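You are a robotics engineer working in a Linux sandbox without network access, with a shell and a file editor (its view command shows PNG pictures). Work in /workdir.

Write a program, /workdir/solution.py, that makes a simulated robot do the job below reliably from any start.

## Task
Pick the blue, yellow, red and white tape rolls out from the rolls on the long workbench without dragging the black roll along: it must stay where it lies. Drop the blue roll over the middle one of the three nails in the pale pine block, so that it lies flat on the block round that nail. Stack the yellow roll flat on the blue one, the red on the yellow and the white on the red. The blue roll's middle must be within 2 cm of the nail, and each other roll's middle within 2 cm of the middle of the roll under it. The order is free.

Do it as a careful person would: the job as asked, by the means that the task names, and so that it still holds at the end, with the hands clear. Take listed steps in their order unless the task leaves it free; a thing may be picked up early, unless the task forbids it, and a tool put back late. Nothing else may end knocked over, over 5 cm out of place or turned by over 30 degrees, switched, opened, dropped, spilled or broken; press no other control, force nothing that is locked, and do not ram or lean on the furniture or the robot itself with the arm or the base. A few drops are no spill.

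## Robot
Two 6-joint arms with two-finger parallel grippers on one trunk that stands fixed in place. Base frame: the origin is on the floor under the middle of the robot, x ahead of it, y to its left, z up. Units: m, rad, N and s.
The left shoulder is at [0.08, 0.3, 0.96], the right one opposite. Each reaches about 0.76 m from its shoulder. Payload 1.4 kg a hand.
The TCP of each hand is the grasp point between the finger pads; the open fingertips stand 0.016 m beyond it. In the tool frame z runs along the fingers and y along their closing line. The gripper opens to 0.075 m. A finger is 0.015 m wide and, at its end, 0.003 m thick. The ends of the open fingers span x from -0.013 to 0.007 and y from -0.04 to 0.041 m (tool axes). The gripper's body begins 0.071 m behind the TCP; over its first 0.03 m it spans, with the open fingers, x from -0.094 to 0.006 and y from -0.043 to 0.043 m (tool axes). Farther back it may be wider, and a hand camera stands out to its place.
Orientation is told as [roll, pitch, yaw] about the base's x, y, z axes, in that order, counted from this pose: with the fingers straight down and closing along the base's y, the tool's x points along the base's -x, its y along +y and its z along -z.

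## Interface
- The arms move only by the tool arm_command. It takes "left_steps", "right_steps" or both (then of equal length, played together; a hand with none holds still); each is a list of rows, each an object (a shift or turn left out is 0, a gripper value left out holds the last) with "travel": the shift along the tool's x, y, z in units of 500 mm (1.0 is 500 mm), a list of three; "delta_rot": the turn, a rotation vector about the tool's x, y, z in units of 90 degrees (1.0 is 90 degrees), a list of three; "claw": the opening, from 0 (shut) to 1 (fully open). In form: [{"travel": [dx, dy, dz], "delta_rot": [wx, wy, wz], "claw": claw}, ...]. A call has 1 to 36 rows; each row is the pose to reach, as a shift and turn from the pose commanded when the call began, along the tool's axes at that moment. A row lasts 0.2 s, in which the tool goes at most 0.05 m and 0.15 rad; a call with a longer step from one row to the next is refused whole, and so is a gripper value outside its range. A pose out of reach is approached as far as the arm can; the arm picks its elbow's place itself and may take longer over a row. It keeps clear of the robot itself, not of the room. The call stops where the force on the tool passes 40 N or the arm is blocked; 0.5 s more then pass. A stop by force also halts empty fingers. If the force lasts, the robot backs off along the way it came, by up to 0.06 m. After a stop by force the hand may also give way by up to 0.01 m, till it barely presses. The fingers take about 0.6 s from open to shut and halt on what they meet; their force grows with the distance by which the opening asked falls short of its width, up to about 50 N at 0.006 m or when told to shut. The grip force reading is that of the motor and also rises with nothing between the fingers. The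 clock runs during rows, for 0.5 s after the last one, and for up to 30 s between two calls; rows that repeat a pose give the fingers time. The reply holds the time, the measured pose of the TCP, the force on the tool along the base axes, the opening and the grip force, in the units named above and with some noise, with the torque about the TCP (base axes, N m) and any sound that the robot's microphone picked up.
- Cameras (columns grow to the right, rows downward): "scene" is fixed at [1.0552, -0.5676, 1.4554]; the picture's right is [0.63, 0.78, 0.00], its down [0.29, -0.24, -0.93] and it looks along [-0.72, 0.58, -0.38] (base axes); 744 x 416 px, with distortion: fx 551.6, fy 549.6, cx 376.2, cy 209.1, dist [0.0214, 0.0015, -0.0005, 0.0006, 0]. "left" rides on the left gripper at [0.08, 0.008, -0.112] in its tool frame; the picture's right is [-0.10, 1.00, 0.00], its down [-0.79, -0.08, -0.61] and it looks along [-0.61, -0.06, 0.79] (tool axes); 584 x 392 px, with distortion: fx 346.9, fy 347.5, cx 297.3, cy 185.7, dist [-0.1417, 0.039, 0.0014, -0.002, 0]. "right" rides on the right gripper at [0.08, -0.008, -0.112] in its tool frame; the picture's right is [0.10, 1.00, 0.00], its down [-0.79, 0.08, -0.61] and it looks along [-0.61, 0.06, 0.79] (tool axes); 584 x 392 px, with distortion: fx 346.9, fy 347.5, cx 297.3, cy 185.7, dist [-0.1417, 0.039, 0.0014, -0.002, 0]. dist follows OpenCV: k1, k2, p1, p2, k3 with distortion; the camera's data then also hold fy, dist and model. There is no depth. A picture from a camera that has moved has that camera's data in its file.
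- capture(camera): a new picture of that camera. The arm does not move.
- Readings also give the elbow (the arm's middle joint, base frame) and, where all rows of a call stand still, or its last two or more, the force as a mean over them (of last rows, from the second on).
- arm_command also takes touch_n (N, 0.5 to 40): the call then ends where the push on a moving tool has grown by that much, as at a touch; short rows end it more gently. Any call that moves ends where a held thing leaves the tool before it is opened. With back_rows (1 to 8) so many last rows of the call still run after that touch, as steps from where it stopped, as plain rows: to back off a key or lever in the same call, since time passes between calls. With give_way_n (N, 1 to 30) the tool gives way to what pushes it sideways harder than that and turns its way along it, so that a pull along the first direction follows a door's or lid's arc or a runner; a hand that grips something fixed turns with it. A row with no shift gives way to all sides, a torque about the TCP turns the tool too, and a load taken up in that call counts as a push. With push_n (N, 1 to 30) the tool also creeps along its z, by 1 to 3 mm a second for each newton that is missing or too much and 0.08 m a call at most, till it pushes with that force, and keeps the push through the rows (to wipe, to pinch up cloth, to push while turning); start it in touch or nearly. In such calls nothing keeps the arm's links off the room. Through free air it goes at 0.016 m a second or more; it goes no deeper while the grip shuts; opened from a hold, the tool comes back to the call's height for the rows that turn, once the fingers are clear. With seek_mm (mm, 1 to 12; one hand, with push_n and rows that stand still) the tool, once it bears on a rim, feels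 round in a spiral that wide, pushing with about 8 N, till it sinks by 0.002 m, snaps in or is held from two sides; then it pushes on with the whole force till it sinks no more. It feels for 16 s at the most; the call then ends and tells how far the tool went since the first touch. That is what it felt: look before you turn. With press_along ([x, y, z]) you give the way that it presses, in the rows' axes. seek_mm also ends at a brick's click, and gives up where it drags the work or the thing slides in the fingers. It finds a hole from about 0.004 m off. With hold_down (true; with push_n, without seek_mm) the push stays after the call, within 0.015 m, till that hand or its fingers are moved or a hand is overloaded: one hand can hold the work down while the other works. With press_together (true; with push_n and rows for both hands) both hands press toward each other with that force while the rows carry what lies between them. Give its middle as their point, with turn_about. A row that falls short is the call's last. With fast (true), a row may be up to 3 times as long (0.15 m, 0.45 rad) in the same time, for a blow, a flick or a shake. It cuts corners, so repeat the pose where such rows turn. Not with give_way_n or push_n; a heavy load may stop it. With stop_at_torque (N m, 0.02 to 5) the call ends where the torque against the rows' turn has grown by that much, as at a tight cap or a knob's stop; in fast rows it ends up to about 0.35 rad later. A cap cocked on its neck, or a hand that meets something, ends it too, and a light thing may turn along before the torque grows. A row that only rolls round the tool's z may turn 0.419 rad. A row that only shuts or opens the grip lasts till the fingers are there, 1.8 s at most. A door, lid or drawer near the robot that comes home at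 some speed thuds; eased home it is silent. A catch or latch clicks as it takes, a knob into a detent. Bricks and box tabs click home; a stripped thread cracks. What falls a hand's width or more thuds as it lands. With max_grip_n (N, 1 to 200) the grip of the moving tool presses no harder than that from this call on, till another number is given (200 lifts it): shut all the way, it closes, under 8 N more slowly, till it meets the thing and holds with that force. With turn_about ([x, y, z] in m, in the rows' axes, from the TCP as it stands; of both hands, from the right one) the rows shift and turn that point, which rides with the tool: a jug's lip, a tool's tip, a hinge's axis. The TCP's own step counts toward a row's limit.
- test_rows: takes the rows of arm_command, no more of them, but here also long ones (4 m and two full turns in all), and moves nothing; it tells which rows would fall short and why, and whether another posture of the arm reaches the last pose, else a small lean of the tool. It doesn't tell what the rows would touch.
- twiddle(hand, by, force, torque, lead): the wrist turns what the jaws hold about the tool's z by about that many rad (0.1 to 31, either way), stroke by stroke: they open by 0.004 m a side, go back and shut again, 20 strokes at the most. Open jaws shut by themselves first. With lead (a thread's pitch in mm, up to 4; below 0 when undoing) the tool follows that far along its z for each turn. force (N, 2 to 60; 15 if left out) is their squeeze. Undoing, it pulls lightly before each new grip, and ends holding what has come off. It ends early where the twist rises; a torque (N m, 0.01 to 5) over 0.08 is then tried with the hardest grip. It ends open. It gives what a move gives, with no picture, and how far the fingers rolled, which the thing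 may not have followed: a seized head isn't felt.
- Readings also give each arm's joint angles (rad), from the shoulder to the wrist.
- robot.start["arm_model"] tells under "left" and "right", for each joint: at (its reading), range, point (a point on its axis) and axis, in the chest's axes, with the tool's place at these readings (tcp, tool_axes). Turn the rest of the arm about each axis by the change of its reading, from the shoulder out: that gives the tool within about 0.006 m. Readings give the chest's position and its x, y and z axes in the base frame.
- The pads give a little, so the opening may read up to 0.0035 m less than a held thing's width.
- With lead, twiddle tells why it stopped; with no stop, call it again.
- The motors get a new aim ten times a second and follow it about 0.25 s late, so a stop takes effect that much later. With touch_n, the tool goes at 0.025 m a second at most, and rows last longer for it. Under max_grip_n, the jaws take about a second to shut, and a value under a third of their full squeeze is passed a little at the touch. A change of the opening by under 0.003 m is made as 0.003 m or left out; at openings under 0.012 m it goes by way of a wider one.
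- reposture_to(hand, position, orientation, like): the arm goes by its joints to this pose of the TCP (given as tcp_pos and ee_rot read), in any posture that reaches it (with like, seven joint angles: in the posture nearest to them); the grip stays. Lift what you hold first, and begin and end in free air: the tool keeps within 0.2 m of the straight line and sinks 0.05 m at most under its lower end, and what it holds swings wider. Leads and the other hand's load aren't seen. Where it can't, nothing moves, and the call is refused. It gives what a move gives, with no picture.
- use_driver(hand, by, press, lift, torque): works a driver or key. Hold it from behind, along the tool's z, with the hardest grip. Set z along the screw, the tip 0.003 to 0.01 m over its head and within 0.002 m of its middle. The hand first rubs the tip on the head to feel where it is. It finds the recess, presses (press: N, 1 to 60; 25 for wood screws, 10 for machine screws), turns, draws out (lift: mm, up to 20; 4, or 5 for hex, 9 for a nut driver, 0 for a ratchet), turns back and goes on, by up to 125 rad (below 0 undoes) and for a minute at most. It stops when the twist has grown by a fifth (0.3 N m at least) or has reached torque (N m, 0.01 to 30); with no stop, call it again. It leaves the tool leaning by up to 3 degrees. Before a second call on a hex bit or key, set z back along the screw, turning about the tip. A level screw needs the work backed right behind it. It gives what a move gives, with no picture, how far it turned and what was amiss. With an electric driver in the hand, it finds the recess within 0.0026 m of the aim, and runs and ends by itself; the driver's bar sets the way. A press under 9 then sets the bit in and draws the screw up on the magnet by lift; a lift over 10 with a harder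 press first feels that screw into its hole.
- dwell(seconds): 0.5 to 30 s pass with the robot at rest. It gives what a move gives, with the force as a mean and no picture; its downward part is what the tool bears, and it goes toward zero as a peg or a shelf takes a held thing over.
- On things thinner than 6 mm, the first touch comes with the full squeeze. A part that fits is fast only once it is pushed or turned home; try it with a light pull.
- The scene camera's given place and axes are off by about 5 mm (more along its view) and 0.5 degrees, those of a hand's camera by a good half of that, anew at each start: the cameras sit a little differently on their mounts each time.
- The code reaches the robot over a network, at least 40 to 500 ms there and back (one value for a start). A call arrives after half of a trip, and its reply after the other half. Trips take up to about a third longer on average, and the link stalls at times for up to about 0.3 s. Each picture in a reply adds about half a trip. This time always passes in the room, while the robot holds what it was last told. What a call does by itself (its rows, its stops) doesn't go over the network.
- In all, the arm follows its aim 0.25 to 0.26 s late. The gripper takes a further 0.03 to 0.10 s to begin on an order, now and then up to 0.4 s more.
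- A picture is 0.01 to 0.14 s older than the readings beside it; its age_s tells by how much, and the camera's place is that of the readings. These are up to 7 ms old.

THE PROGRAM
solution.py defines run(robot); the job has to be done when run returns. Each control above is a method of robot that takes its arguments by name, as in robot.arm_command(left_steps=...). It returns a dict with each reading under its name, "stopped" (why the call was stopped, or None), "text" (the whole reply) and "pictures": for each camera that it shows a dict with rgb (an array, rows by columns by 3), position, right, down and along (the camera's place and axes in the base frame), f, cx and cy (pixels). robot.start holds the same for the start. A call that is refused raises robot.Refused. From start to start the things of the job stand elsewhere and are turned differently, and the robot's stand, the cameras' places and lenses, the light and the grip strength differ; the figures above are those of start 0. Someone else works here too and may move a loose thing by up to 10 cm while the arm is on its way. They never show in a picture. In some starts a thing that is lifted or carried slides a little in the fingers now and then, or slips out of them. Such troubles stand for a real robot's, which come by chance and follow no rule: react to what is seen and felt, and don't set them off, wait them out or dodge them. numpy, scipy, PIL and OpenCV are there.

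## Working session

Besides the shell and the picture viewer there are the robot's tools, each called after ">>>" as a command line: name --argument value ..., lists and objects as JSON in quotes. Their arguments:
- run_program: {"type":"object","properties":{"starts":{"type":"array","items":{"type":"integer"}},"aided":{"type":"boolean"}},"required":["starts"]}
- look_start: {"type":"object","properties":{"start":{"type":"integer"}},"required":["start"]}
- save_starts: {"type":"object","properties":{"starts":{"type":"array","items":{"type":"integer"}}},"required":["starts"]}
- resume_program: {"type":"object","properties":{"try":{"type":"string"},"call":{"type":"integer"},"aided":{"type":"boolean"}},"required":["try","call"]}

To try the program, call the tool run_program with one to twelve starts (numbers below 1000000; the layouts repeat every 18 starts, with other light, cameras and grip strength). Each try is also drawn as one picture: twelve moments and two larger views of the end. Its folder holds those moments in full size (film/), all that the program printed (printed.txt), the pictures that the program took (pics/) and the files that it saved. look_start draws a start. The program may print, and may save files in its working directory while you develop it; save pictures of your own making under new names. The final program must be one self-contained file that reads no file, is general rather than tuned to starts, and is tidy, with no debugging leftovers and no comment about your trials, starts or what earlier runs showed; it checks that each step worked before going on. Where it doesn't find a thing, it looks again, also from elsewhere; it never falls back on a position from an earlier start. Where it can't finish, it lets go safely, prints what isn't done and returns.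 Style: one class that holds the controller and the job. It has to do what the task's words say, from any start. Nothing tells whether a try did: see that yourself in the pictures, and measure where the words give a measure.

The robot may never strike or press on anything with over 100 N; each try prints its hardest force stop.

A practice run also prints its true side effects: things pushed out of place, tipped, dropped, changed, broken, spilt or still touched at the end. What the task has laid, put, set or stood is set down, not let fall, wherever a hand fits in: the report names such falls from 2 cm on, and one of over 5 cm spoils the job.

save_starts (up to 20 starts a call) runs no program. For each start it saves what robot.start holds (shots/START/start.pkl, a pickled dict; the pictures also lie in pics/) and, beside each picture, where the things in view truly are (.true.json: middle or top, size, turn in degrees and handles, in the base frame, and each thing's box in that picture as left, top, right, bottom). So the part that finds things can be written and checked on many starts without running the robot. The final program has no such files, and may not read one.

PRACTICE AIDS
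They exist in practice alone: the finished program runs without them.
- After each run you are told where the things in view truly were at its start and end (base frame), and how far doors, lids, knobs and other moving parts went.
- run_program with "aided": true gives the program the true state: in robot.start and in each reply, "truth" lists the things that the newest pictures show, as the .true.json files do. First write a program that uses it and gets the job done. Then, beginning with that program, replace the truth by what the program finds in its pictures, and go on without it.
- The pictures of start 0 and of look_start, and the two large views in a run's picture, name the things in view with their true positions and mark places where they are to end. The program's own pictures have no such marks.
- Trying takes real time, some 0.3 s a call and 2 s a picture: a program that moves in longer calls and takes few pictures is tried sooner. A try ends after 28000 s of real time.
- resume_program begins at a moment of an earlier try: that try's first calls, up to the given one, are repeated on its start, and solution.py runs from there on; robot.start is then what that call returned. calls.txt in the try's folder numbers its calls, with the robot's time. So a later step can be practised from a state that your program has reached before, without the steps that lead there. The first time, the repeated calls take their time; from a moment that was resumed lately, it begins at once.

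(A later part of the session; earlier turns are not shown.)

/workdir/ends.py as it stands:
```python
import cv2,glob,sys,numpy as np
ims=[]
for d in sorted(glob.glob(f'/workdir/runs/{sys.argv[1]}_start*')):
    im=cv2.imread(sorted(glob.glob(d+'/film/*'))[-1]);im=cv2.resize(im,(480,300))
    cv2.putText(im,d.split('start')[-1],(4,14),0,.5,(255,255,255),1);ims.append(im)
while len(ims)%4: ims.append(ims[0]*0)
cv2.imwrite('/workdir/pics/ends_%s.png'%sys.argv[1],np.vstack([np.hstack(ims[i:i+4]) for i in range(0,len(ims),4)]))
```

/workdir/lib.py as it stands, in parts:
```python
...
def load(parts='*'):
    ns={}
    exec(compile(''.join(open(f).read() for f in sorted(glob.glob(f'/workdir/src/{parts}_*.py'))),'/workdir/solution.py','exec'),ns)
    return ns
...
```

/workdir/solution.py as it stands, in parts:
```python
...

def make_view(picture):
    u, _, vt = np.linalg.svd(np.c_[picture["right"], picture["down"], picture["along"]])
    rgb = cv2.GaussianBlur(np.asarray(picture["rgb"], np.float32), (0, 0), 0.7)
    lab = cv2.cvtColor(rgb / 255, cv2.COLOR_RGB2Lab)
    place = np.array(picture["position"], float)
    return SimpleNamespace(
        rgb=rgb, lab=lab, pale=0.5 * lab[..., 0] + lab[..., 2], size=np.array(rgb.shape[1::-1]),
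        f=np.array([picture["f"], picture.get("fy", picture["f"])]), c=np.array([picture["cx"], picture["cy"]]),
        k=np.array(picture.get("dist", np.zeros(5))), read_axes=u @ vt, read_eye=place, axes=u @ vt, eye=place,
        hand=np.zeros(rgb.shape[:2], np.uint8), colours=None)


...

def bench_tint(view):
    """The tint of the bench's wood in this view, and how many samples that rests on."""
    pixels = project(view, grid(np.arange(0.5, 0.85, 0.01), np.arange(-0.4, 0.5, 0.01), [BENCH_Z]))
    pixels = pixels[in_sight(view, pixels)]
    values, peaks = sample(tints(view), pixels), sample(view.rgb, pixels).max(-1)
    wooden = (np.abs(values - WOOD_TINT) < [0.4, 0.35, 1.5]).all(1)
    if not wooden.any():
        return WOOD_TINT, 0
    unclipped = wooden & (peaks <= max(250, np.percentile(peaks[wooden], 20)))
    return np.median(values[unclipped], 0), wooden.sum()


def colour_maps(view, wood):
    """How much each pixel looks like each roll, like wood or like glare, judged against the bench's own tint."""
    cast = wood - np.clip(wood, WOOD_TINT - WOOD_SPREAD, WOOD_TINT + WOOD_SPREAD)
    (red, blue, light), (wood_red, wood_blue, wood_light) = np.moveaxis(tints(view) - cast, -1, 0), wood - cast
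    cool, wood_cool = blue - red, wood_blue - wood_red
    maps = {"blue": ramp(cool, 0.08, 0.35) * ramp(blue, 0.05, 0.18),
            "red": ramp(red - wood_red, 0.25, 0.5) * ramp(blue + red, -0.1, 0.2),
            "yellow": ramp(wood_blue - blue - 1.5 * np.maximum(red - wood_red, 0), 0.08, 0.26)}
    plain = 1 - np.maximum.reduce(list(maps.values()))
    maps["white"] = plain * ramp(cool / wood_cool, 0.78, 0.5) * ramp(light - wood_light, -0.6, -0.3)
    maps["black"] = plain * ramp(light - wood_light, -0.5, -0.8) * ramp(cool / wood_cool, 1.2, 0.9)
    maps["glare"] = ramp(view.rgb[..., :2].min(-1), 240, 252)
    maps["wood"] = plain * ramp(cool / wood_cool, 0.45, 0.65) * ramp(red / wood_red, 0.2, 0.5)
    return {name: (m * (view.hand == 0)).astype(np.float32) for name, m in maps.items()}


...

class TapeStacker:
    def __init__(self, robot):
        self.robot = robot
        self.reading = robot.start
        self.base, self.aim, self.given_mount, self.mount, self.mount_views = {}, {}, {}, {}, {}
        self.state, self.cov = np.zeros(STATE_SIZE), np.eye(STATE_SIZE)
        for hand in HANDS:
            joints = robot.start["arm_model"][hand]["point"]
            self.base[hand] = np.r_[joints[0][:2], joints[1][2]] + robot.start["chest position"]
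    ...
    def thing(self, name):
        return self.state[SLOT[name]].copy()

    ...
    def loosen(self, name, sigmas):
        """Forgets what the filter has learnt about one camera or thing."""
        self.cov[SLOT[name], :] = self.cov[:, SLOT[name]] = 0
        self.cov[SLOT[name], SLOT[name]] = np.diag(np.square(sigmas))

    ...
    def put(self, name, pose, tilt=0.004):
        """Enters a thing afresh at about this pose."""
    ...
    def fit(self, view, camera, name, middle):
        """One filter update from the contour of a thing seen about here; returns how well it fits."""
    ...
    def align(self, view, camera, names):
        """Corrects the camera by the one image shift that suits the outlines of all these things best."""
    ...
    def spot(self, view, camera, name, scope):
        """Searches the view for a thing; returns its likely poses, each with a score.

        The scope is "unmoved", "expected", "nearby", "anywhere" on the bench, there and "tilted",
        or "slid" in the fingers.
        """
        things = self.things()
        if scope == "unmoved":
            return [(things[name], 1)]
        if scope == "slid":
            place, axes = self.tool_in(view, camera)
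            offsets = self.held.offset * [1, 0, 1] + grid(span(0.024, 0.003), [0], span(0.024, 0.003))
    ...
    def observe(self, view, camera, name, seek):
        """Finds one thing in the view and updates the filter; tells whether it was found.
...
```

>>> run_program --starts '[348781,279767,721794,424904,976826,516246,818875,313418,764792,342889,794997,253876]'

```text
start 348781: the program ran to its end; ended at 235 s after 136 calls; force stops 0; side effects: none; picture: runs/045_start348781/film.png
truly, at the start (base frame, m): tape roll middle [0.56, 0.088, 0.977], turned -180.0 degrees; pine block middle [0.566, -0.114, 0.96], turned -126.0 degrees; tape roll middle [0.555, 0.08, 0.958], turned 180.0 degrees; tape roll middle [0.604, 0.065, 0.939], turned -180.0 degrees; tape roll middle [0.549, 0.055, 0.939], turned -180.0 degrees; tape roll middle [0.57, 0.13, 0.939], turned -180.0 degrees; first started nail middle [0.607, -0.057, 0.995], slid to 0.0 (shut 0.0, open 0.023); hex key middle [0.683, -0.315, 0.706], turned -89.0 degrees; hex key middle [0.683, -0.436, 0.706], turned -92.0 degrees; hex key drawer middle [0.699, -0.41, 0.72], slid to 0.0 (shut 0.0, open 0.296)
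truly, at the end (base frame, m): tape roll middle [0.567, -0.115, 0.999], turned 170.0 degrees; pine block middle [0.566, -0.114, 0.96], turned -126.0 degrees; tape roll middle [0.566, -0.116, 1.018], turned 167.0 degrees; tape roll middle [0.569, -0.119, 1.037], turned 169.0 degrees; tape roll middle [0.57, -0.12, 1.056], turned 165.0 degrees; third started nail middle [0.525, -0.171, 0.995], slid to 0.0 (shut 0.0, open 0.023); tape roll middle [0.57, 0.13, 0.939], turned 180.0 degrees; first started nail middle [0.607, -0.057, 0.995], slid to 0.0 (shut 0.0, open 0.023); bench vice moving jaw middle [0.47, 0.695, 1.025], slid to -0.0 (shut 0.0, open 0.072); flat file middle [0.737, 0.25, 0.943], turned -89.0 degrees; bench vice swivel body middle [0.566, 0.695, 1.017], turned to 0.0 degrees (shut -45.0, open 45.0)
truly, parts that move: first started nail slides from 0 (shut) to 23 (open) mm: 0 at the start, 0 to 0 on the way, 0 at the end; hex key drawer slides from 0 (shut) to 296 (open) mm: 0 at the start, 0 to 0 on the way, 0 at the end; bench vice moving jaw slides from 0 (shut) to 72 (open) mm: -0 at the start, -0 to -0 on the way, -0 at the end; third started nail slides from 0 (shut) to 23 (open) mm: 0 at the start, 0 to 0 on the way, 0 at the end; second started nail slides from 0 (shut) to 23 (open) mm: 0 at the start, 0 to 0 on the way, 0 at the end; bench vice swivel body turns from -45 (shut) to 45 (open) degrees: 0 at the start, 0 to 0 on the way, 0 at the end; second slotted screw turns from 0 (shut) to 720 (open) degrees: 0 at the start, 0 to 0 on the way, 0 at the end; first slotted screw turns from 0 (shut) to 720 (open) degrees: 0 at the start, 0 to 0 on the way, 0 at the end
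Done: the four rolls are stacked round the middle nail.

start 279767: the program ran to its end; ended at 227 s after 164 calls; force stops 0; side effects: none; picture: runs/045_start279767/film.png
truly, at the start (base frame, m): tape roll middle [0.56, 0.188, 0.977], turned -180.0 degrees; pine block middle [0.559, -0.011, 0.96], turned -75.0 degrees; tape roll middle [0.555, 0.18, 0.958], turned 180.0 degrees; tape roll middle [0.604, 0.165, 0.939], turned -180.0 degrees; tape roll middle [0.549, 0.155, 0.939], turned -180.0 degrees; tape roll middle [0.57, 0.23, 0.939], turned -180.0 degrees; first started nail middle [0.541, 0.057, 0.995], slid to 0.0 (shut 0.0, open 0.023); third started nail middle [0.577, -0.079, 0.995], slid to 0.0 (shut 0.0, open 0.023); second started nail middle [0.559, -0.011, 0.995], slid to 0.0 (shut 0.0, open 0.023); hex key middle [0.683, -0.215, 0.706], turned -89.0 degrees; hex key drawer middle [0.699, -0.31, 0.72], slid to 0.0 (shut 0.0, open 0.296); flat file middle [0.737, 0.35, 0.943], turned -89.0 degrees
truly, at the end (base frame, m): tape roll middle [0.56, -0.015, 0.999], turned 161.0 degrees; pine block middle [0.559, -0.011, 0.96], turned -75.0 degrees; tape roll middle [0.558, -0.02, 1.018], turned -155.0 degrees; tape roll middle [0.558, -0.021, 1.037], turned 174.0 degrees; tape roll middle [0.558, -0.024, 1.056], turned -150.0 degrees; tape roll middle [0.57, 0.23, 0.939], turned -180.0 degrees; first started nail middle [0.541, 0.057, 0.995], slid to 0.0 (shut 0.0, open 0.023); third started nail middle [0.577, -0.079, 0.995], slid to 0.0 (shut 0.0, open 0.023); flat file middle [0.737, 0.35, 0.943], turned -89.0 degrees; flat screwdriver middle [0.792, 0.355, 0.943], turned -91.0 degrees
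truly, parts that move: first started nail slides from 0 (shut) to 23 (open) mm: 0 at the start, 0 to 0 on the way, 0 at the end; third started nail slides from 0 (shut) to 23 (open) mm: 0 at the start, 0 to 0 on the way, 0 at the end; second started nail slides from 0 (shut) to 23 (open) mm: 0 at the start, 0 to 0 on the way, 0 at the end; hex key drawer slides from 0 (shut) to 296 (open) mm: 0 at the start, 0 to 0 on the way, 0 at the end; second slotted screw turns from 0 (shut) to 720 (open) degrees: 0 at the start, 0 to 0 on the way, 0 at the end; first slotted screw turns from 0 (shut) to 720 (open) degrees: 0 at the start, 0 to 0 on the way, 0 at the end
Done: the four rolls are stacked round the middle nail.

start 721794: the program ran to its end; ended at 245 s after 156 calls; force stops 0; side effects: none; picture: runs/045_start721794/film.png
truly, at the start (base frame, m): tape roll middle [0.56, 0.088, 0.977], turned -180.0 degrees; pine block middle [0.562, -0.111, 0.96], turned 119.0 degrees; tape roll middle [0.555, 0.08, 0.958], turned 180.0 degrees; tape roll middle [0.604, 0.065, 0.939], turned -180.0 degrees; tape roll middle [0.549, 0.055, 0.939], turned -180.0 degrees; tape roll middle [0.57, 0.13, 0.939], turned -180.0 degrees; first started nail middle [0.596, -0.172, 0.995], slid to 0.0 (shut 0.0, open 0.023); second started nail middle [0.562, -0.111, 0.995], slid to 0.0 (shut 0.0, open 0.023); third started nail middle [0.528, -0.05, 0.995], slid to 0.0 (shut 0.0, open 0.023); bench vice spindle handle middle [0.332, 0.695, 0.966], turned to -0.0 degrees (shut 0.0, open 4320.0); hex key middle [0.683, -0.315, 0.706], turned -89.0 degrees; hex key middle [0.683, -0.436, 0.706], turned -92.0 degrees; hex key drawer middle [0.699, -0.41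, 0.72], slid to 0.0 (shut 0.0, open 0.296); bench vice moving jaw middle [0.47, 0.695, 1.025], slid to -0.0 (shut 0.0, open 0.072)
truly, at the end (base frame, m): tape roll middle [0.562, -0.113, 0.999], turned 170.0 degrees; pine block middle [0.562, -0.111, 0.96], turned 119.0 degrees; tape roll middle [0.561, -0.114, 1.018], turned 166.0 degrees; tape roll middle [0.563, -0.119, 1.037], turned 171.0 degrees; tape roll middle [0.563, -0.12, 1.056], turned -135.0 degrees; first started nail middle [0.596, -0.172, 0.995], slid to 0.0 (shut 0.0, open 0.023); third started nail middle [0.528, -0.05, 0.995], slid to 0.0 (shut 0.0, open 0.023); tape roll middle [0.57, 0.13, 0.939], turned 180.0 degrees; flat file middle [0.737, 0.25, 0.943], turned -89.0 degrees; bench vice moving jaw middle [0.47, 0.695, 1.025], slid to -0.0 (shut 0.0, open 0.072); bench vice spindle handle middle [0.332, 0.695, 0.966], turned to -0.0 degrees (shut 0.0, open 4320.0)
truly, parts that move: first started nail slides from 0 (shut) to 23 (open) mm: 0 at the start, 0 to 0 on the way, 0 at the end; second started nail slides from 0 (shut) to 23 (open) mm: 0 at the start, 0 to 0 on the way, 0 at the end; third started nail slides from 0 (shut) to 23 (open) mm: 0 at the start, 0 to 0 on the way, 0 at the end; bench vice spindle handle turns from 0 (shut) to 4320 (open) degrees: -0 at the start, -0 to -0 on the way, -0 at the end; hex key drawer slides from 0 (shut) to 296 (open) mm: 0 at the start, 0 to 0 on the way, 0 at the end; bench vice moving jaw slides from 0 (shut) to 72 (open) mm: -0 at the start, -0 to -0 on the way, -0 at the end; bench vice swivel body turns from -45 (shut) to 45 (open) degrees: 0 at the start, 0 to 0 on the way, 0 at the end; second slotted screw turns from 0 (shut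) to 720 (open) degrees: 0 at the start, 0 to 0 on the way, 0 at the end
Done: the four rolls are stacked round the middle nail.

start 424904: the program ran to its end; ended at 184 s after 136 calls; force stops 0; side effects: none; picture: runs/045_start424904/film.png
truly, at the start (base frame, m): tape roll middle [0.56, 0.238, 0.977], turned -180.0 degrees; pine block middle [0.554, 0.028, 0.96], turned -33.0 degrees; tape roll middle [0.555, 0.23, 0.958], turned 180.0 degrees; tape roll middle [0.604, 0.215, 0.939], turned -180.0 degrees; tape roll middle [0.549, 0.205, 0.939], turned -180.0 degrees; first started nail middle [0.495, 0.066, 0.995], slid to 0.0 (shut 0.0, open 0.023); second started nail middle [0.554, 0.028, 0.995], slid to 0.0 (shut 0.0, open 0.023); hex key middle [0.683, -0.286, 0.706], turned -92.0 degrees; hex key middle [0.683, -0.165, 0.706], turned -89.0 degrees; hex key drawer middle [0.699, -0.26, 0.72], slid to 0.0 (shut 0.0, open 0.296); third started nail middle [0.613, -0.01, 0.995], slid to 0.0 (shut 0.0, open 0.023); flat file middle [0.737, 0.4, 0.943], turned -89.0 degrees
truly, at the end (base frame, m): tape roll middle [0.557, 0.026, 0.999], turned 159.0 degrees; pine block middle [0.554, 0.028, 0.96], turned -33.0 degrees; tape roll middle [0.557, 0.023, 1.018], turned 116.0 degrees; tape roll middle [0.558, 0.02, 1.037], turned -179.0 degrees; tape roll middle [0.559, 0.019, 1.056], turned 123.0 degrees; tape roll middle [0.57, 0.28, 0.939], turned -180.0 degrees; first started nail middle [0.495, 0.066, 0.995], slid to 0.0 (shut 0.0, open 0.023); third started nail middle [0.613, -0.01, 0.995], slid to 0.0 (shut 0.0, open 0.023); flat file middle [0.737, 0.4, 0.943], turned -89.0 degrees; flat screwdriver middle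 [0.792, 0.405, 0.943], turned -91.0 degrees
truly, parts that move: first started nail slides from 0 (shut) to 23 (open) mm: 0 at the start, 0 to 0 on the way, 0 at the end; second started nail slides from 0 (shut) to 23 (open) mm: 0 at the start, 0 to 0 on the way, 0 at the end; hex key drawer slides from 0 (shut) to 296 (open) mm: 0 at the start, 0 to 0 on the way, 0 at the end; third started nail slides from 0 (shut) to 23 (open) mm: 0 at the start, 0 to 0 on the way, 0 at the end; first slotted screw turns from 0 (shut) to 720 (open) degrees: 0 at the start, 0 to 0 on the way, 0 at the end; second slotted screw turns from 0 (shut) to 720 (open) degrees: 0 at the start, 0 to 0 on the way, 0 at the end
Done: the four rolls are stacked round the middle nail.

start 976826: the program ran to its end; ended at 213 s after 140 calls; force stops 0; side effects: none; picture: runs/045_start976826/film.png
truly, at the start (base frame, m): tape roll middle [0.61, 0.088, 0.977], turned -180.0 degrees; pine block middle [0.604, -0.116, 0.96], turned -148.0 degrees; tape roll middle [0.605, 0.08, 0.958], turned 180.0 degrees; tape roll middle [0.654, 0.065, 0.939], turned -180.0 degrees; tape roll middle [0.599, 0.055, 0.939], turned -180.0 degrees; third started nail middle [0.545, -0.153, 0.995], slid to 0.0 (shut 0.0, open 0.023); tape roll middle [0.62, 0.13, 0.939], turned -180.0 degrees; second started nail middle [0.604, -0.116, 0.995], slid to 0.0 (shut 0.0, open 0.023); first started nail middle [0.663, -0.079, 0.995], slid to 0.0 (shut 0.0, open 0.023); hex key drawer middle [0.749, -0.41, 0.72], slid to 0.0 (shut 0.0, open 0.296); bench vice spindle handle middle [0.382, 0.695, 0.966], turned to -0.0 degrees (shut 0.0, open 4320.0); flat file middle [0.787, 0.25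, 0.943], turned -89.0 degrees; bench vice moving jaw middle [0.52, 0.695, 1.025], slid to -0.0 (shut 0.0, open 0.072); drill bit drawer middle [0.749, -0.41, 0.627], slid to 0.0 (shut 0.0, open 0.296)
truly, at the end (base frame, m): tape roll middle [0.606, -0.116, 0.999], turned 169.0 degrees; pine block middle [0.604, -0.116, 0.96], turned -148.0 degrees; tape roll middle [0.605, -0.119, 1.018], turned 168.0 degrees; tape roll middle [0.607, -0.119, 1.037], turned -175.0 degrees; tape roll middle [0.607, -0.121, 1.056], turned 169.0 degrees; third started nail middle [0.545, -0.153, 0.995], slid to 0.0 (shut 0.0, open 0.023); tape roll middle [0.62, 0.13, 0.939], turned 180.0 degrees; first started nail middle [0.663, -0.079, 0.995], slid to 0.0 (shut 0.0, open 0.023); bench vice spindle handle middle [0.382, 0.695, 0.966], turned to -0.0 degrees (shut 0.0, open 4320.0); bench vice moving jaw middle [0.52, 0.695, 1.025], slid to -0.0 (shut 0.0, open 0.072)
truly, parts that move: third started nail slides from 0 (shut) to 23 (open) mm: 0 at the start, 0 to 0 on the way, 0 at the end; second started nail slides from 0 (shut) to 23 (open) mm: 0 at the start, 0 to 0 on the way, 0 at the end; first started nail slides from 0 (shut) to 23 (open) mm: 0 at the start, 0 to 0 on the way, 0 at the end; hex key drawer slides from 0 (shut) to 296 (open) mm: 0 at the start, 0 to 0 on the way, 0 at the end; bench vice spindle handle turns from 0 (shut) to 4320 (open) degrees: -0 at the start, -0 to -0 on the way, -0 at the end; bench vice moving jaw slides from 0 (shut) to 72 (open) mm: -0 at the start, -0 to -0 on the way, -0 at the end; drill bit drawer slides from 0 (shut) to 296 (open) mm: 0 at the start, 0 to 0 on the way, 0 at the end; second slotted screw turns from 0 (shut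) to 720 (open) degrees: 0 at the start, 0 to 0 on the way, 0 at the end
Done: the four rolls are stacked round the middle nail.

start 516246: the program ran to its end; ended at 183 s after 137 calls; force stops 0; side effects: none; picture: runs/045_start516246/film.png
truly, at the start (base frame, m): tape roll middle [0.56, 0.138, 0.977], turned -180.0 degrees; pine block middle [0.561, -0.061, 0.96], turned -9.0 degrees; tape roll middle [0.555, 0.13, 0.958], turned 180.0 degrees; tape roll middle [0.604, 0.115, 0.939], turned -180.0 degrees; tape roll middle [0.549, 0.105, 0.939], turned -180.0 degrees; tape roll middle [0.57, 0.18, 0.939], turned -180.0 degrees; first started nail middle [0.492, -0.05, 0.995], slid to 0.0 (shut 0.0, open 0.023); second started nail middle [0.561, -0.061, 0.995], slid to 0.0 (shut 0.0, open 0.023); hex key middle [0.683, -0.265, 0.706], turned -89.0 degrees; third started nail middle [0.63, -0.072, 0.995], slid to 0.0 (shut 0.0, open 0.023); hex key middle [0.683, -0.386, 0.706], turned -92.0 degrees; hex key drawer middle [0.699, -0.36, 0.72], slid to 0.0 (shut 0.0, open 0.296); flat file middle [0.737, 0.3, 0.943], turned -89.0 degrees
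truly, at the end (base frame, m): tape roll middle [0.562, -0.064, 0.999], turned 173.0 degrees; pine block middle [0.561, -0.061, 0.96], turned -9.0 degrees; tape roll middle [0.563, -0.067, 1.018], turned 173.0 degrees; tape roll middle [0.562, -0.069, 1.037], turned 174.0 degrees; tape roll middle [0.562, -0.07, 1.056], turned 175.0 degrees; first started nail middle [0.492, -0.05, 0.995], slid to 0.0 (shut 0.0, open 0.023); third started nail middle [0.63, -0.072, 0.995], slid to 0.0 (shut 0.0, open 0.023); flat file middle [0.737, 0.3, 0.943], turned -89.0 degrees
truly, parts that move: first started nail slides from 0 (shut) to 23 (open) mm: 0 at the start, 0 to 0 on the way, 0 at the end; second started nail slides from 0 (shut) to 23 (open) mm: 0 at the start, 0 to 0 on the way, 0 at the end; third started nail slides from 0 (shut) to 23 (open) mm: 0 at the start, 0 to 0 on the way, 0 at the end; hex key drawer slides from 0 (shut) to 296 (open) mm: 0 at the start, 0 to 0 on the way, 0 at the end; second slotted screw turns from 0 (shut) to 720 (open) degrees: 0 at the start, 0 to 0 on the way, 0 at the end
Done: the four rolls are stacked round the middle nail.

start 818875: the program ran to its end; ended at 189 s after 138 calls; force stops 0; side effects: none; picture: runs/045_start818875/film.png
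truly, at the start (base frame, m): tape roll middle [0.56, 0.188, 0.977], turned -180.0 degrees; pine block middle [0.56, -0.012, 0.96], turned -177.0 degrees; tape roll middle [0.555, 0.18, 0.958], turned 180.0 degrees; tape roll middle [0.604, 0.165, 0.939], turned -180.0 degrees; tape roll middle [0.549, 0.155, 0.939], turned -180.0 degrees; tape roll middle [0.57, 0.23, 0.939], turned -180.0 degrees; third started nail middle [0.49, -0.016, 0.995], slid to 0.0 (shut 0.0, open 0.023); second started nail middle [0.56, -0.012, 0.995], slid to 0.0 (shut 0.0, open 0.023); hex key middle [0.683, -0.336, 0.706], turned -92.0 degrees; hex key middle [0.683, -0.215, 0.706], turned -89.0 degrees; hex key drawer middle [0.699, -0.31, 0.72], slid to 0.0 (shut 0.0, open 0.296); flat file middle [0.737, 0.35, 0.943], turned -89.0 degrees; first started nail middle [0.63, -0.008, 0.995], slid to 0.0 (shut 0.0, open 0.023)
truly, at the end (base frame, m): tape roll middle [0.561, -0.013, 0.999], turned 178.0 degrees; pine block middle [0.56, -0.012, 0.96], turned -177.0 degrees; tape roll middle [0.563, -0.013, 1.018], turned -154.0 degrees; tape roll middle [0.567, -0.016, 1.037], turned 178.0 degrees; tape roll middle [0.569, -0.019, 1.056], turned 121.0 degrees; tape roll middle [0.57, 0.23, 0.939], turned -180.0 degrees; third started nail middle [0.49, -0.016, 0.995], slid to 0.0 (shut 0.0, open 0.023); flat file middle [0.737, 0.35, 0.943], turned -89.0 degrees; first started nail middle [0.63, -0.008, 0.995], slid to 0.0 (shut 0.0, open 0.023); flat screwdriver middle [0.792, 0.355, 0.943], turned -91.0 degrees
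truly, parts that move: third started nail slides from 0 (shut) to 23 (open) mm: 0 at the start, 0 to 0 on the way, 0 at the end; second started nail slides from 0 (shut) to 23 (open) mm: 0 at the start, 0 to 0 on the way, 0 at the end; hex key drawer slides from 0 (shut) to 296 (open) mm: 0 at the start, 0 to 0 on the way, 0 at the end; first started nail slides from 0 (shut) to 23 (open) mm: 0 at the start, 0 to 0 on the way, 0 at the end; first slotted screw turns from 0 (shut) to 720 (open) degrees: 0 at the start, 0 to 0 on the way, 0 at the end; second slotted screw turns from 0 (shut) to 720 (open) degrees: 0 at the start, 0 to 0 on the way, 0 at the end
Setback: the blue roll, as it is held now, can't be laid down that way
Done: the four rolls are stacked round the middle nail.

start 313418: the program ran to its end; ended at 192 s after 140 calls; force stops 0; side effects: none; picture: runs/045_start313418/film.png
truly, at the start (base frame, m): tape roll middle [0.61, 0.088, 0.977], turned -180.0 degrees; pine block middle [0.604, -0.116, 0.96], turned -148.0 degrees; tape roll middle [0.605, 0.08, 0.958], turned 180.0 degrees; tape roll middle [0.654, 0.065, 0.939], turned -180.0 degrees; tape roll middle [0.599, 0.055, 0.939], turned -180.0 degrees; third started nail middle [0.545, -0.153, 0.995], slid to 0.0 (shut 0.0, open 0.023); tape roll middle [0.62, 0.13, 0.939], turned -180.0 degrees; second started nail middle [0.604, -0.116, 0.995], slid to 0.0 (shut 0.0, open 0.023); first started nail middle [0.663, -0.079, 0.995], slid to 0.0 (shut 0.0, open 0.023); bench vice spindle handle middle [0.382, 0.695, 0.966], turned to -0.0 degrees (shut 0.0, open 4320.0); hex key drawer middle [0.749, -0.41, 0.72], slid to 0.0 (shut 0.0, open 0.296); flat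 file middle [0.787, 0.25, 0.943], turned -89.0 degrees; bench vice moving jaw middle [0.52, 0.695, 1.025], slid to -0.0 (shut 0.0, open 0.072); drill bit drawer middle [0.749, -0.41, 0.627], slid to 0.0 (shut 0.0, open 0.296)
truly, at the end (base frame, m): tape roll middle [0.605, -0.117, 0.999], turned 150.0 degrees; pine block middle [0.604, -0.116, 0.96], turned -148.0 degrees; tape roll middle [0.606, -0.117, 1.018], turned 165.0 degrees; tape roll middle [0.61, -0.117, 1.037], turned -176.0 degrees; tape roll middle [0.61, -0.117, 1.056], turned 167.0 degrees; third started nail middle [0.545, -0.153, 0.995], slid to 0.0 (shut 0.0, open 0.023); tape roll middle [0.62, 0.13, 0.939], turned 180.0 degrees; first started nail middle [0.663, -0.079, 0.995], slid to 0.0 (shut 0.0, open 0.023); bench vice spindle handle middle [0.382, 0.695, 0.966], turned to -0.0 degrees (shut 0.0, open 4320.0); bench vice moving jaw middle [0.52, 0.695, 1.025], slid to -0.0 (shut 0.0, open 0.072)
truly, parts that move: third started nail slides from 0 (shut) to 23 (open) mm: 0 at the start, 0 to 0 on the way, 0 at the end; second started nail slides from 0 (shut) to 23 (open) mm: 0 at the start, 0 to 0 on the way, 0 at the end; first started nail slides from 0 (shut) to 23 (open) mm: 0 at the start, 0 to 0 on the way, 0 at the end; bench vice spindle handle turns from 0 (shut) to 4320 (open) degrees: -0 at the start, -0 to -0 on the way, -0 at the end; hex key drawer slides from 0 (shut) to 296 (open) mm: 0 at the start, 0 to 0 on the way, 0 at the end; bench vice moving jaw slides from 0 (shut) to 72 (open) mm: -0 at the start, -0 to -0 on the way, -0 at the end; drill bit drawer slides from 0 (shut) to 296 (open) mm: 0 at the start, 0 to 0 on the way, 0 at the end; second slotted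 screw turns from 0 (shut) to 720 (open) degrees: 0 at the start, 0 to 0 on the way, 0 at the end
Done: the four rolls are stacked round the middle nail.

start 764792: the program ran to its end; ended at 217 s after 134 calls; force stops 0; side effects: none; picture: runs/045_start764792/film.png
truly, at the start (base frame, m): tape roll middle [0.56, 0.188, 0.977], turned -180.0 degrees; pine block middle [0.561, -0.01, 0.96], turned 32.0 degrees; tape roll middle [0.555, 0.18, 0.958], turned 180.0 degrees; tape roll middle [0.604, 0.165, 0.939], turned -180.0 degrees; tape roll middle [0.549, 0.155, 0.939], turned -180.0 degrees; tape roll middle [0.57, 0.23, 0.939], turned -180.0 degrees; first started nail middle [0.502, -0.047, 0.995], slid to 0.0 (shut 0.0, open 0.023); second started nail middle [0.561, -0.01, 0.995], slid to 0.0 (shut 0.0, open 0.023); hex key middle [0.683, -0.215, 0.706], turned -89.0 degrees; hex key drawer middle [0.699, -0.31, 0.72], slid to 0.0 (shut 0.0, open 0.296); third started nail middle [0.62, 0.027, 0.995], slid to 0.0 (shut 0.0, open 0.023); flat file middle [0.737, 0.35, 0.943], turned -89.0 degrees
truly, at the end (base frame, m): tape roll middle [0.562, -0.012, 0.999], turned 162.0 degrees; pine block middle [0.561, -0.01, 0.96], turned 32.0 degrees; tape roll middle [0.564, -0.013, 1.018], turned -153.0 degrees; tape roll middle [0.564, -0.017, 1.037], turned 178.0 degrees; tape roll middle [0.565, -0.016, 1.056], turned 179.0 degrees; tape roll middle [0.57, 0.23, 0.939], turned -180.0 degrees; first started nail middle [0.502, -0.047, 0.995], slid to 0.0 (shut 0.0, open 0.023); third started nail middle [0.62, 0.027, 0.995], slid to 0.0 (shut 0.0, open 0.023); flat file middle [0.737, 0.35, 0.943], turned -89.0 degrees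; flat screwdriver middle [0.792, 0.355, 0.943], turned -91.0 degrees
truly, parts that move: first started nail slides from 0 (shut) to 23 (open) mm: 0 at the start, 0 to 0 on the way, 0 at the end; second started nail slides from 0 (shut) to 23 (open) mm: 0 at the start, 0 to 0 on the way, 0 at the end; hex key drawer slides from 0 (shut) to 296 (open) mm: 0 at the start, 0 to 0 on the way, 0 at the end; third started nail slides from 0 (shut) to 23 (open) mm: 0 at the start, 0 to 0 on the way, 0 at the end; second slotted screw turns from 0 (shut) to 720 (open) degrees: 0 at the start, 0 to 0 on the way, 0 at the end
Done: the four rolls are stacked round the middle nail.

start 342889: the program ran to its end; ended at 269 s after 194 calls; force stops 0; side effects: none; picture: runs/045_start342889/film.png
truly, at the start (base frame, m): tape roll middle [0.56, 0.088, 0.977], turned -180.0 degrees; pine block middle [0.565, -0.11, 0.96], turned 131.0 degrees; tape roll middle [0.555, 0.08, 0.958], turned 180.0 degrees; tape roll middle [0.604, 0.065, 0.939], turned -180.0 degrees; tape roll middle [0.549, 0.055, 0.939], turned -180.0 degrees; tape roll middle [0.57, 0.13, 0.939], turned -180.0 degrees; second started nail middle [0.565, -0.11, 0.995], slid to 0.0 (shut 0.0, open 0.023); third started nail middle [0.519, -0.057, 0.995], slid to 0.0 (shut 0.0, open 0.023); first started nail middle [0.611, -0.163, 0.995], slid to 0.0 (shut 0.0, open 0.023); bench vice spindle handle middle [0.332, 0.695, 0.966], turned to -0.0 degrees (shut 0.0, open 4320.0); hex key drawer middle [0.699, -0.41, 0.72], slid to 0.0 (shut 0.0, open 0.296)
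truly, at the end (base frame, m): tape roll middle [0.565, -0.11, 0.999], turned 170.0 degrees; pine block middle [0.565, -0.11, 0.96], turned 131.0 degrees; tape roll middle [0.562, -0.11, 1.018], turned 169.0 degrees; tape roll middle [0.562, -0.11, 1.037], turned 171.0 degrees; tape roll middle [0.56, -0.11, 1.056], turned -129.0 degrees; first started nail middle [0.611, -0.163, 0.995], slid to 0.0 (shut 0.0, open 0.023); tape roll middle [0.57, 0.13, 0.939], turned 180.0 degrees; third started nail middle [0.519, -0.057, 0.995], slid to 0.0 (shut 0.0, open 0.023); flat file middle [0.737, 0.25, 0.943], turned -89.0 degrees; bench vice moving jaw middle [0.47, 0.695, 1.025], slid to -0.0 (shut 0.0, open 0.072); bench vice spindle handle middle [0.332, 0.695, 0.966], turned to -0.0 degrees (shut 0.0, open 4320.0)
truly, parts that move: second started nail slides from 0 (shut) to 23 (open) mm: 0 at the start, 0 to 0 on the way, 0 at the end; third started nail slides from 0 (shut) to 23 (open) mm: 0 at the start, 0 to 0 on the way, 0 at the end; first started nail slides from 0 (shut) to 23 (open) mm: 0 at the start, 0 to 0 on the way, 0 at the end; bench vice spindle handle turns from 0 (shut) to 4320 (open) degrees: -0 at the start, -0 to -0 on the way, -0 at the end; hex key drawer slides from 0 (shut) to 296 (open) mm: 0 at the start, 0 to 0 on the way, 0 at the end; bench vice moving jaw slides from 0 (shut) to 72 (open) mm: -0 at the start, -0 to -0 on the way, -0 at the end; bench vice swivel body turns from -45 (shut) to 45 (open) degrees: 0 at the start, 0 to 0 on the way, 0 at the end; second slotted screw turns from 0 (shut) to 720 (open) degrees: 0 at the start, 0 to 0 on the way, 0 at the end
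Setback: the black one has moved
Done: the four rolls are stacked round the middle nail.

start 794997: the program ran to its end; ended at 229 s after 133 calls; force stops 0; side effects: none; picture: runs/045_start794997/film.png
truly, at the start (base frame, m): tape roll middle [0.56, 0.088, 0.977], turned -180.0 degrees; pine block middle [0.553, -0.12, 0.96], turned -6.0 degrees; tape roll middle [0.555, 0.08, 0.958], turned 180.0 degrees; tape roll middle [0.604, 0.065, 0.939], turned -180.0 degrees; tape roll middle [0.549, 0.055, 0.939], turned -180.0 degrees; first started nail middle [0.483, -0.113, 0.995], slid to 0.0 (shut 0.0, open 0.023); tape roll middle [0.57, 0.13, 0.939], turned -180.0 degrees; second started nail middle [0.553, -0.12, 0.995], slid to 0.0 (shut 0.0, open 0.023); third started nail middle [0.623, -0.127, 0.995], slid to 0.0 (shut 0.0, open 0.023); bench vice spindle handle middle [0.332, 0.695, 0.966], turned to -0.0 degrees (shut 0.0, open 4320.0); hex key middle [0.683, -0.315, 0.706], turned -89.0 degrees; hex key drawer middle [0.699, -0.41, 0.72], slid to 0.0 (shut 0.0, open 0.296)
truly, at the end (base frame, m): tape roll middle [0.553, -0.118, 0.999], turned 167.0 degrees; pine block middle [0.553, -0.12, 0.96], turned -6.0 degrees; tape roll middle [0.555, -0.119, 1.018], turned 168.0 degrees; tape roll middle [0.555, -0.121, 1.037], turned 166.0 degrees; tape roll middle [0.555, -0.121, 1.056], turned 168.0 degrees; first started nail middle [0.483, -0.113, 0.995], slid to 0.0 (shut 0.0, open 0.023); tape roll middle [0.57, 0.13, 0.939], turned 180.0 degrees; third started nail middle [0.623, -0.127, 0.995], slid to 0.0 (shut 0.0, open 0.023); flat file middle [0.737, 0.25, 0.943], turned -89.0 degrees; bench vice moving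 jaw middle [0.47, 0.695, 1.025], slid to -0.0 (shut 0.0, open 0.072); bench vice spindle handle middle [0.332, 0.695, 0.966], turned to -0.0 degrees (shut 0.0, open 4320.0)
truly, parts that move: first started nail slides from 0 (shut) to 23 (open) mm: 0 at the start, 0 to 0 on the way, 0 at the end; second started nail slides from 0 (shut) to 23 (open) mm: 0 at the start, 0 to 0 on the way, 0 at the end; third started nail slides from 0 (shut) to 23 (open) mm: 0 at the start, 0 to 0 on the way, 0 at the end; bench vice spindle handle turns from 0 (shut) to 4320 (open) degrees: -0 at the start, -0 to -0 on the way, -0 at the end; hex key drawer slides from 0 (shut) to 296 (open) mm: 0 at the start, 0 to 0 on the way, 0 at the end; bench vice moving jaw slides from 0 (shut) to 72 (open) mm: -0 at the start, -0 to -0 on the way, -0 at the end; bench vice swivel body turns from -45 (shut) to 45 (open) degrees: 0 at the start, 0 to 0 on the way, 0 at the end; second slotted screw turns from 0 (shut) to 720 (open) degrees: 0 at the start, 0 to 0 on the way, 0 at the end
Done: the four rolls are stacked round the middle nail.

start 253876: the program ran to its end; ended at 215 s after 158 calls; force stops 0; side effects: none; picture: runs/045_start253876/film.png
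truly, at the start (base frame, m): tape roll middle [0.56, 0.138, 0.977], turned -180.0 degrees; pine block middle [0.558, -0.062, 0.96], turned 126.0 degrees; tape roll middle [0.555, 0.13, 0.958], turned 180.0 degrees; tape roll middle [0.604, 0.115, 0.939], turned -180.0 degrees; tape roll middle [0.549, 0.105, 0.939], turned -180.0 degrees; tape roll middle [0.57, 0.18, 0.939], turned -180.0 degrees; first started nail middle [0.599, -0.119, 0.995], slid to 0.0 (shut 0.0, open 0.023); second started nail middle [0.558, -0.062, 0.995], slid to 0.0 (shut 0.0, open 0.023); third started nail middle [0.517, -0.005, 0.995], slid to 0.0 (shut 0.0, open 0.023); hex key middle [0.683, -0.265, 0.706], turned -89.0 degrees; hex key middle [0.683, -0.386, 0.706], turned -92.0 degrees; hex key drawer middle [0.699, -0.36, 0.72], slid to 0.0 (shut 0.0, open 0.296); flat file middle [0.737, 0.3, 0.943], turned -89.0 degrees; bench vice spindle handle middle [0.332, 0.745, 0.966], turned to -0.0 degrees (shut 0.0, open 4320.0)
truly, at the end (base frame, m): tape roll middle [0.559, -0.065, 0.999], turned 172.0 degrees; pine block middle [0.558, -0.062, 0.96], turned 126.0 degrees; tape roll middle [0.56, -0.066, 1.018], turned 174.0 degrees; tape roll middle [0.561, -0.07, 1.037], turned 174.0 degrees; tape roll middle [0.56, -0.071, 1.056], turned -125.0 degrees; tape roll middle [0.57, 0.18, 0.939], turned 180.0 degrees; first started nail middle [0.599, -0.119, 0.995], slid to 0.0 (shut 0.0, open 0.023); third started nail middle [0.517, -0.005, 0.995], slid to 0.0 (shut 0.0, open 0.023); flat file middle [0.737, 0.3, 0.943], turned -89.0 degrees; flat screwdriver middle [0.792, 0.305, 0.943], turned -91.0 degrees
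truly, parts that move: first started nail slides from 0 (shut) to 23 (open) mm: 0 at the start, 0 to 0 on the way, 0 at the end; second started nail slides from 0 (shut) to 23 (open) mm: 0 at the start, 0 to 0 on the way, 0 at the end; third started nail slides from 0 (shut) to 23 (open) mm: 0 at the start, 0 to 0 on the way, 0 at the end; hex key drawer slides from 0 (shut) to 296 (open) mm: 0 at the start, 0 to 0 on the way, 0 at the end; bench vice spindle handle turns from 0 (shut) to 4320 (open) degrees: -0 at the start, -0 to -0 on the way, -0 at the end; second slotted screw turns from 0 (shut) to 720 (open) degrees: 0 at the start, 0 to 0 on the way, 0 at the end; first slotted screw turns from 0 (shut) to 720 (open) degrees: 0 at the start, 0 to 0 on the way, 0 at the end
Done: the four rolls are stacked round the middle nail.
```

```bash
cd /workdir && md5sum solution.py && python3 ends.py 045 && python3 - <<'E'
import cv2,glob,numpy as np,os
def pics(s): return sorted(f for f in glob.glob(f'runs/045_start{s}/pics/*.png') if 'scene' not in f)
def tile(f,s=0.7):
    im=cv2.imread(f);cv2.putText(im,f.split('start')[1][:6]+' '+os.path.basename(f)[:5],(5,385),0,0.9,(0,255,255),2);return cv2.resize(im,None,fx=s,fy=s,interpolation=cv2.INTER_AREA)
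a=pics(516246);b=pics(818875)
fs=[a[3]]+a[-3:]+b[9:17]
ims=[tile(f) for f in fs]
cv2.imwrite('pics/chk_045.png',np.vstack([np.hstack(ims[i:i+4]) for i in range(0,12,4)]))
E
```

```text
644a51dfd1d3325a1fd25baf62452a0c  solution.py
```

View /workdir/pics/ends_045.png

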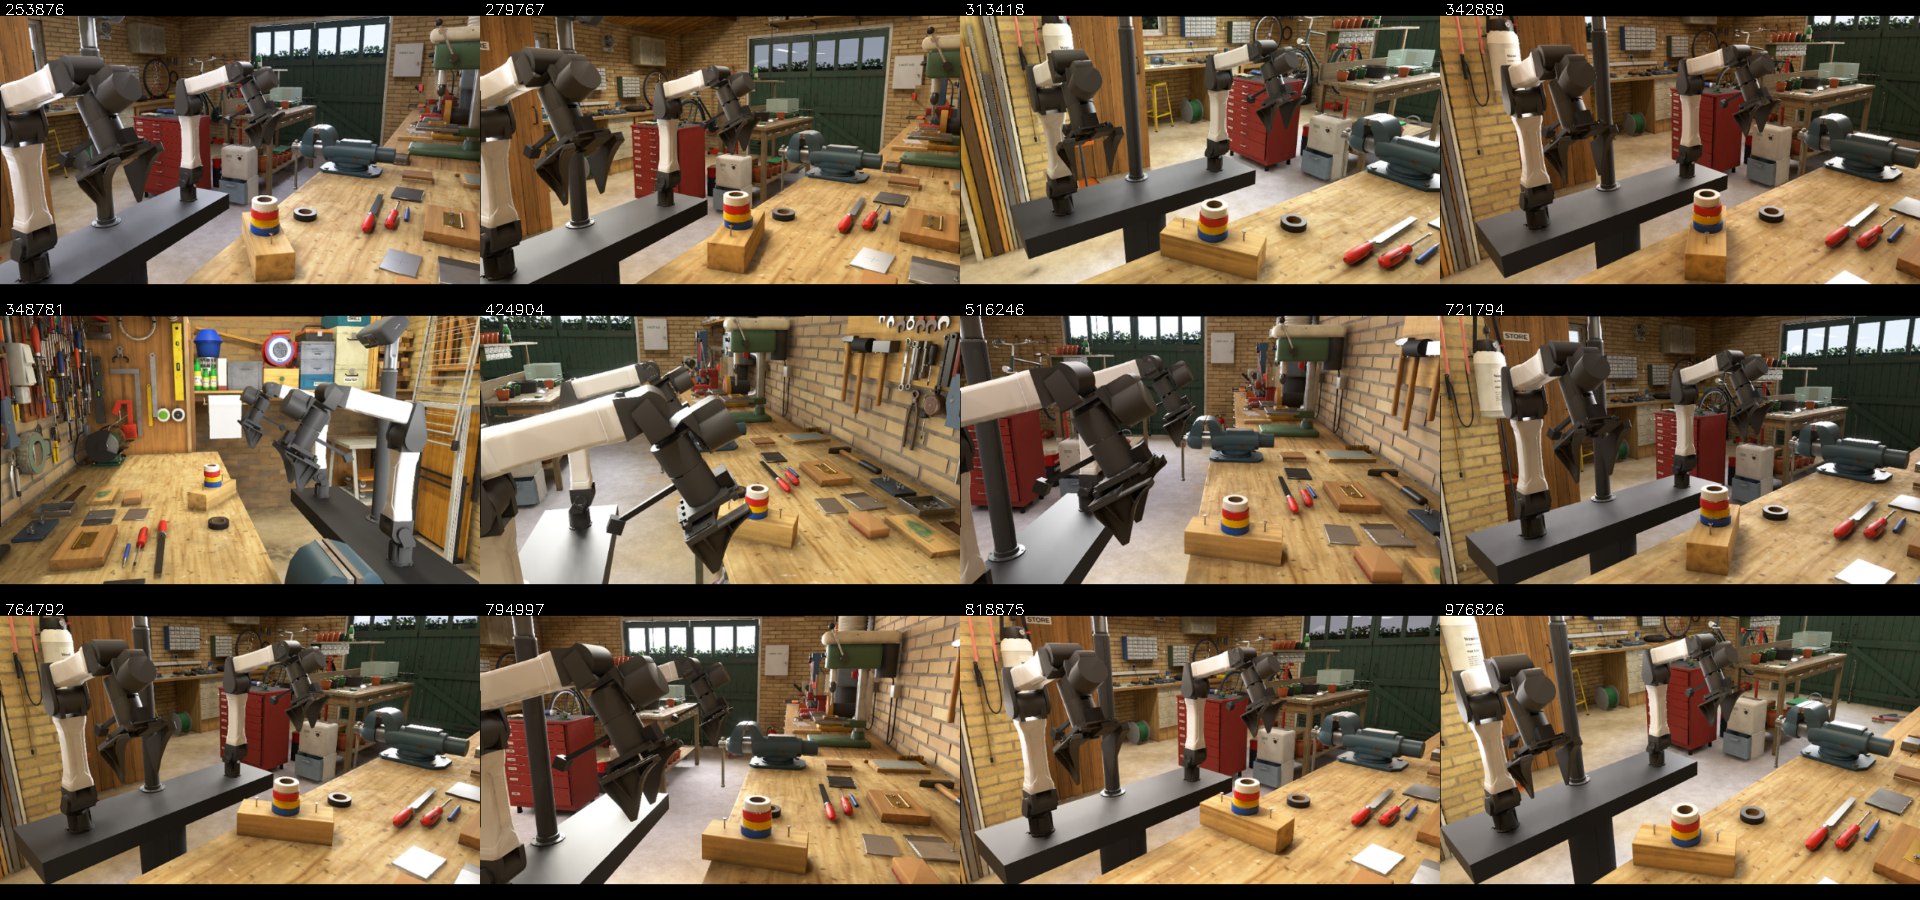

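View /workdir/pics/chk_045.png

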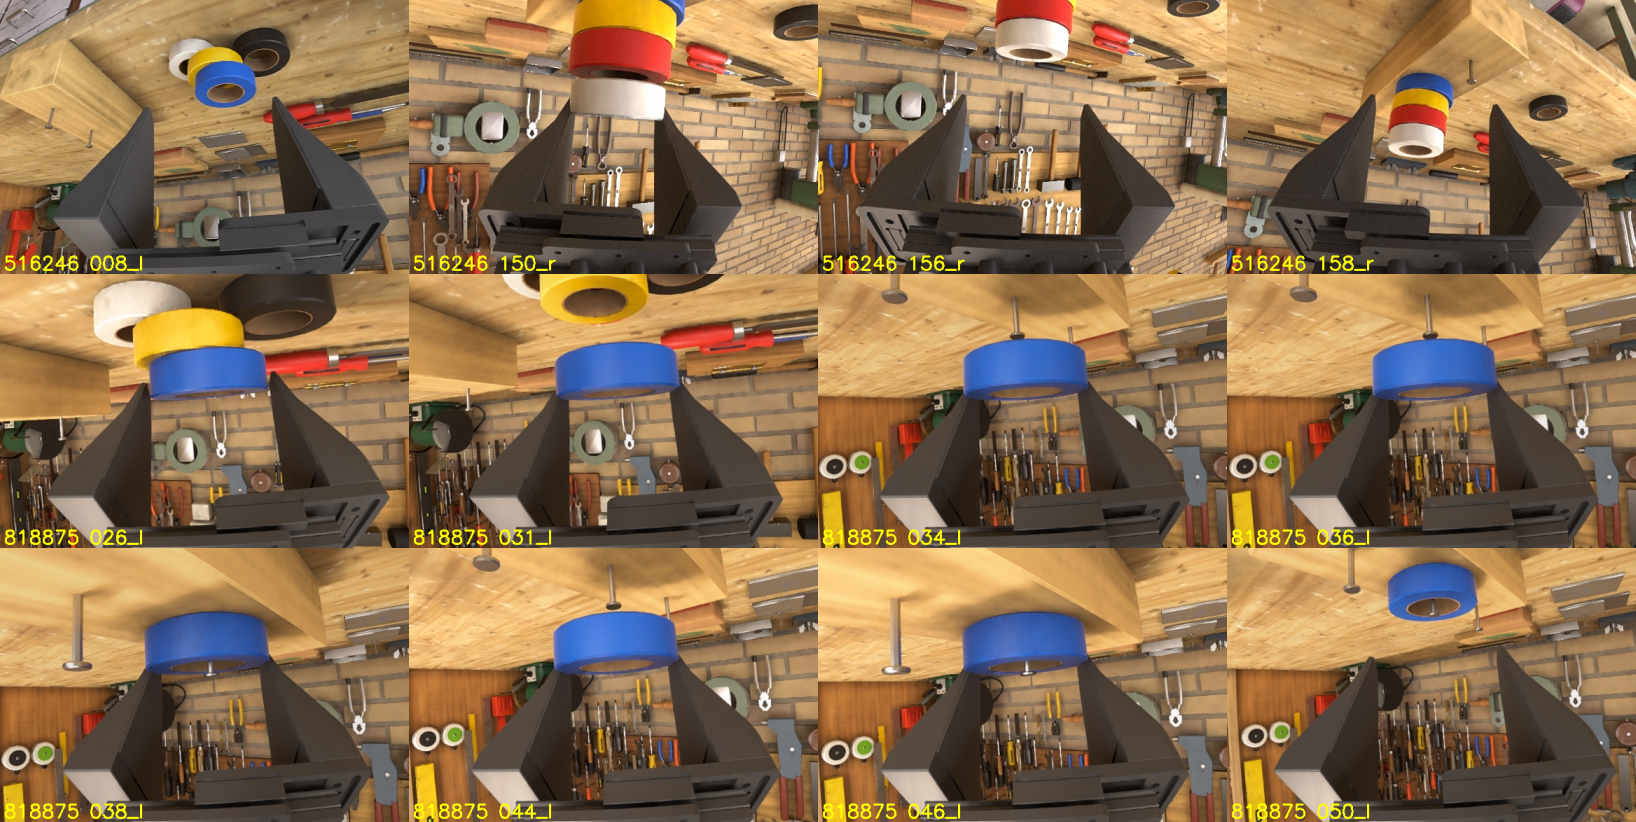

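```bash
cd /workdir && cat > t_black.py <<'E'
import json,glob,cv2,numpy as np
from scipy.optimize import least_squares
S={};exec(open('solution.py').read(),S)
f=sorted(glob.glob('runs/045_start516246/pics/*_right.png'))[-1]
p=json.load(open(f[:-3]+'json'));p['rgb']=cv2.imread(f)[...,::-1].copy()
J=S['TapeStacker'].__new__(S['TapeStacker'])
J.state,J.cov=np.zeros(47),np.eye(47);J.known,J.doubted,J.unproven=set(),set(),set();J.edge=np.array([.465,0.]);J.held=None
J.loosen('right',[.04]*3+[.007]*3)
T=dict(blue=[.562,-.064,.9995],yellow=[.563,-.067,1.0185],red=[.562,-.069,1.0375],white=[.562,-.07,1.0565],block=[.561,-.061,.96,np.radians(-9)])
for n,t in T.items(): J.put(n,np.array(t));J.loosen(n,[4e-4]*3+[.005]*(1 if n=='block' else 2))
v=S['make_view'](p);v.colours=S['colour_maps'](v,S['bench_tint'](v)[0])
J.align(v,'right',list(T))
for _ in range(2):
    for n in ('white','red','yellow','blue','block'): print(n,J.observe(v,'right',n,False),end=' ')
pose,score=J.spot(v,'right','black','anywhere')[0];pose[2]=.9395
J.put('black',pose);J.loosen('black',[.03,.03,.0005,.004,.004]);print(J.fit(v,'right','black',J.spot(v,'right','black','anywhere')[0][0][:3]),J.thing('black').round(4),np.sqrt(np.diag(J.cov))[S['SLOT']['black']].round(4))
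E
python3 t_black.py
```

```text
white True red True yellow True blue True block True white True red True yellow True blue True block True 0.8847625520312145 [5.689e-01 1.801e-01 9.395e-01 2.000e-04 1.000e-04] [0.0021 0.0021 0.0005 0.0039 0.004 ]
```

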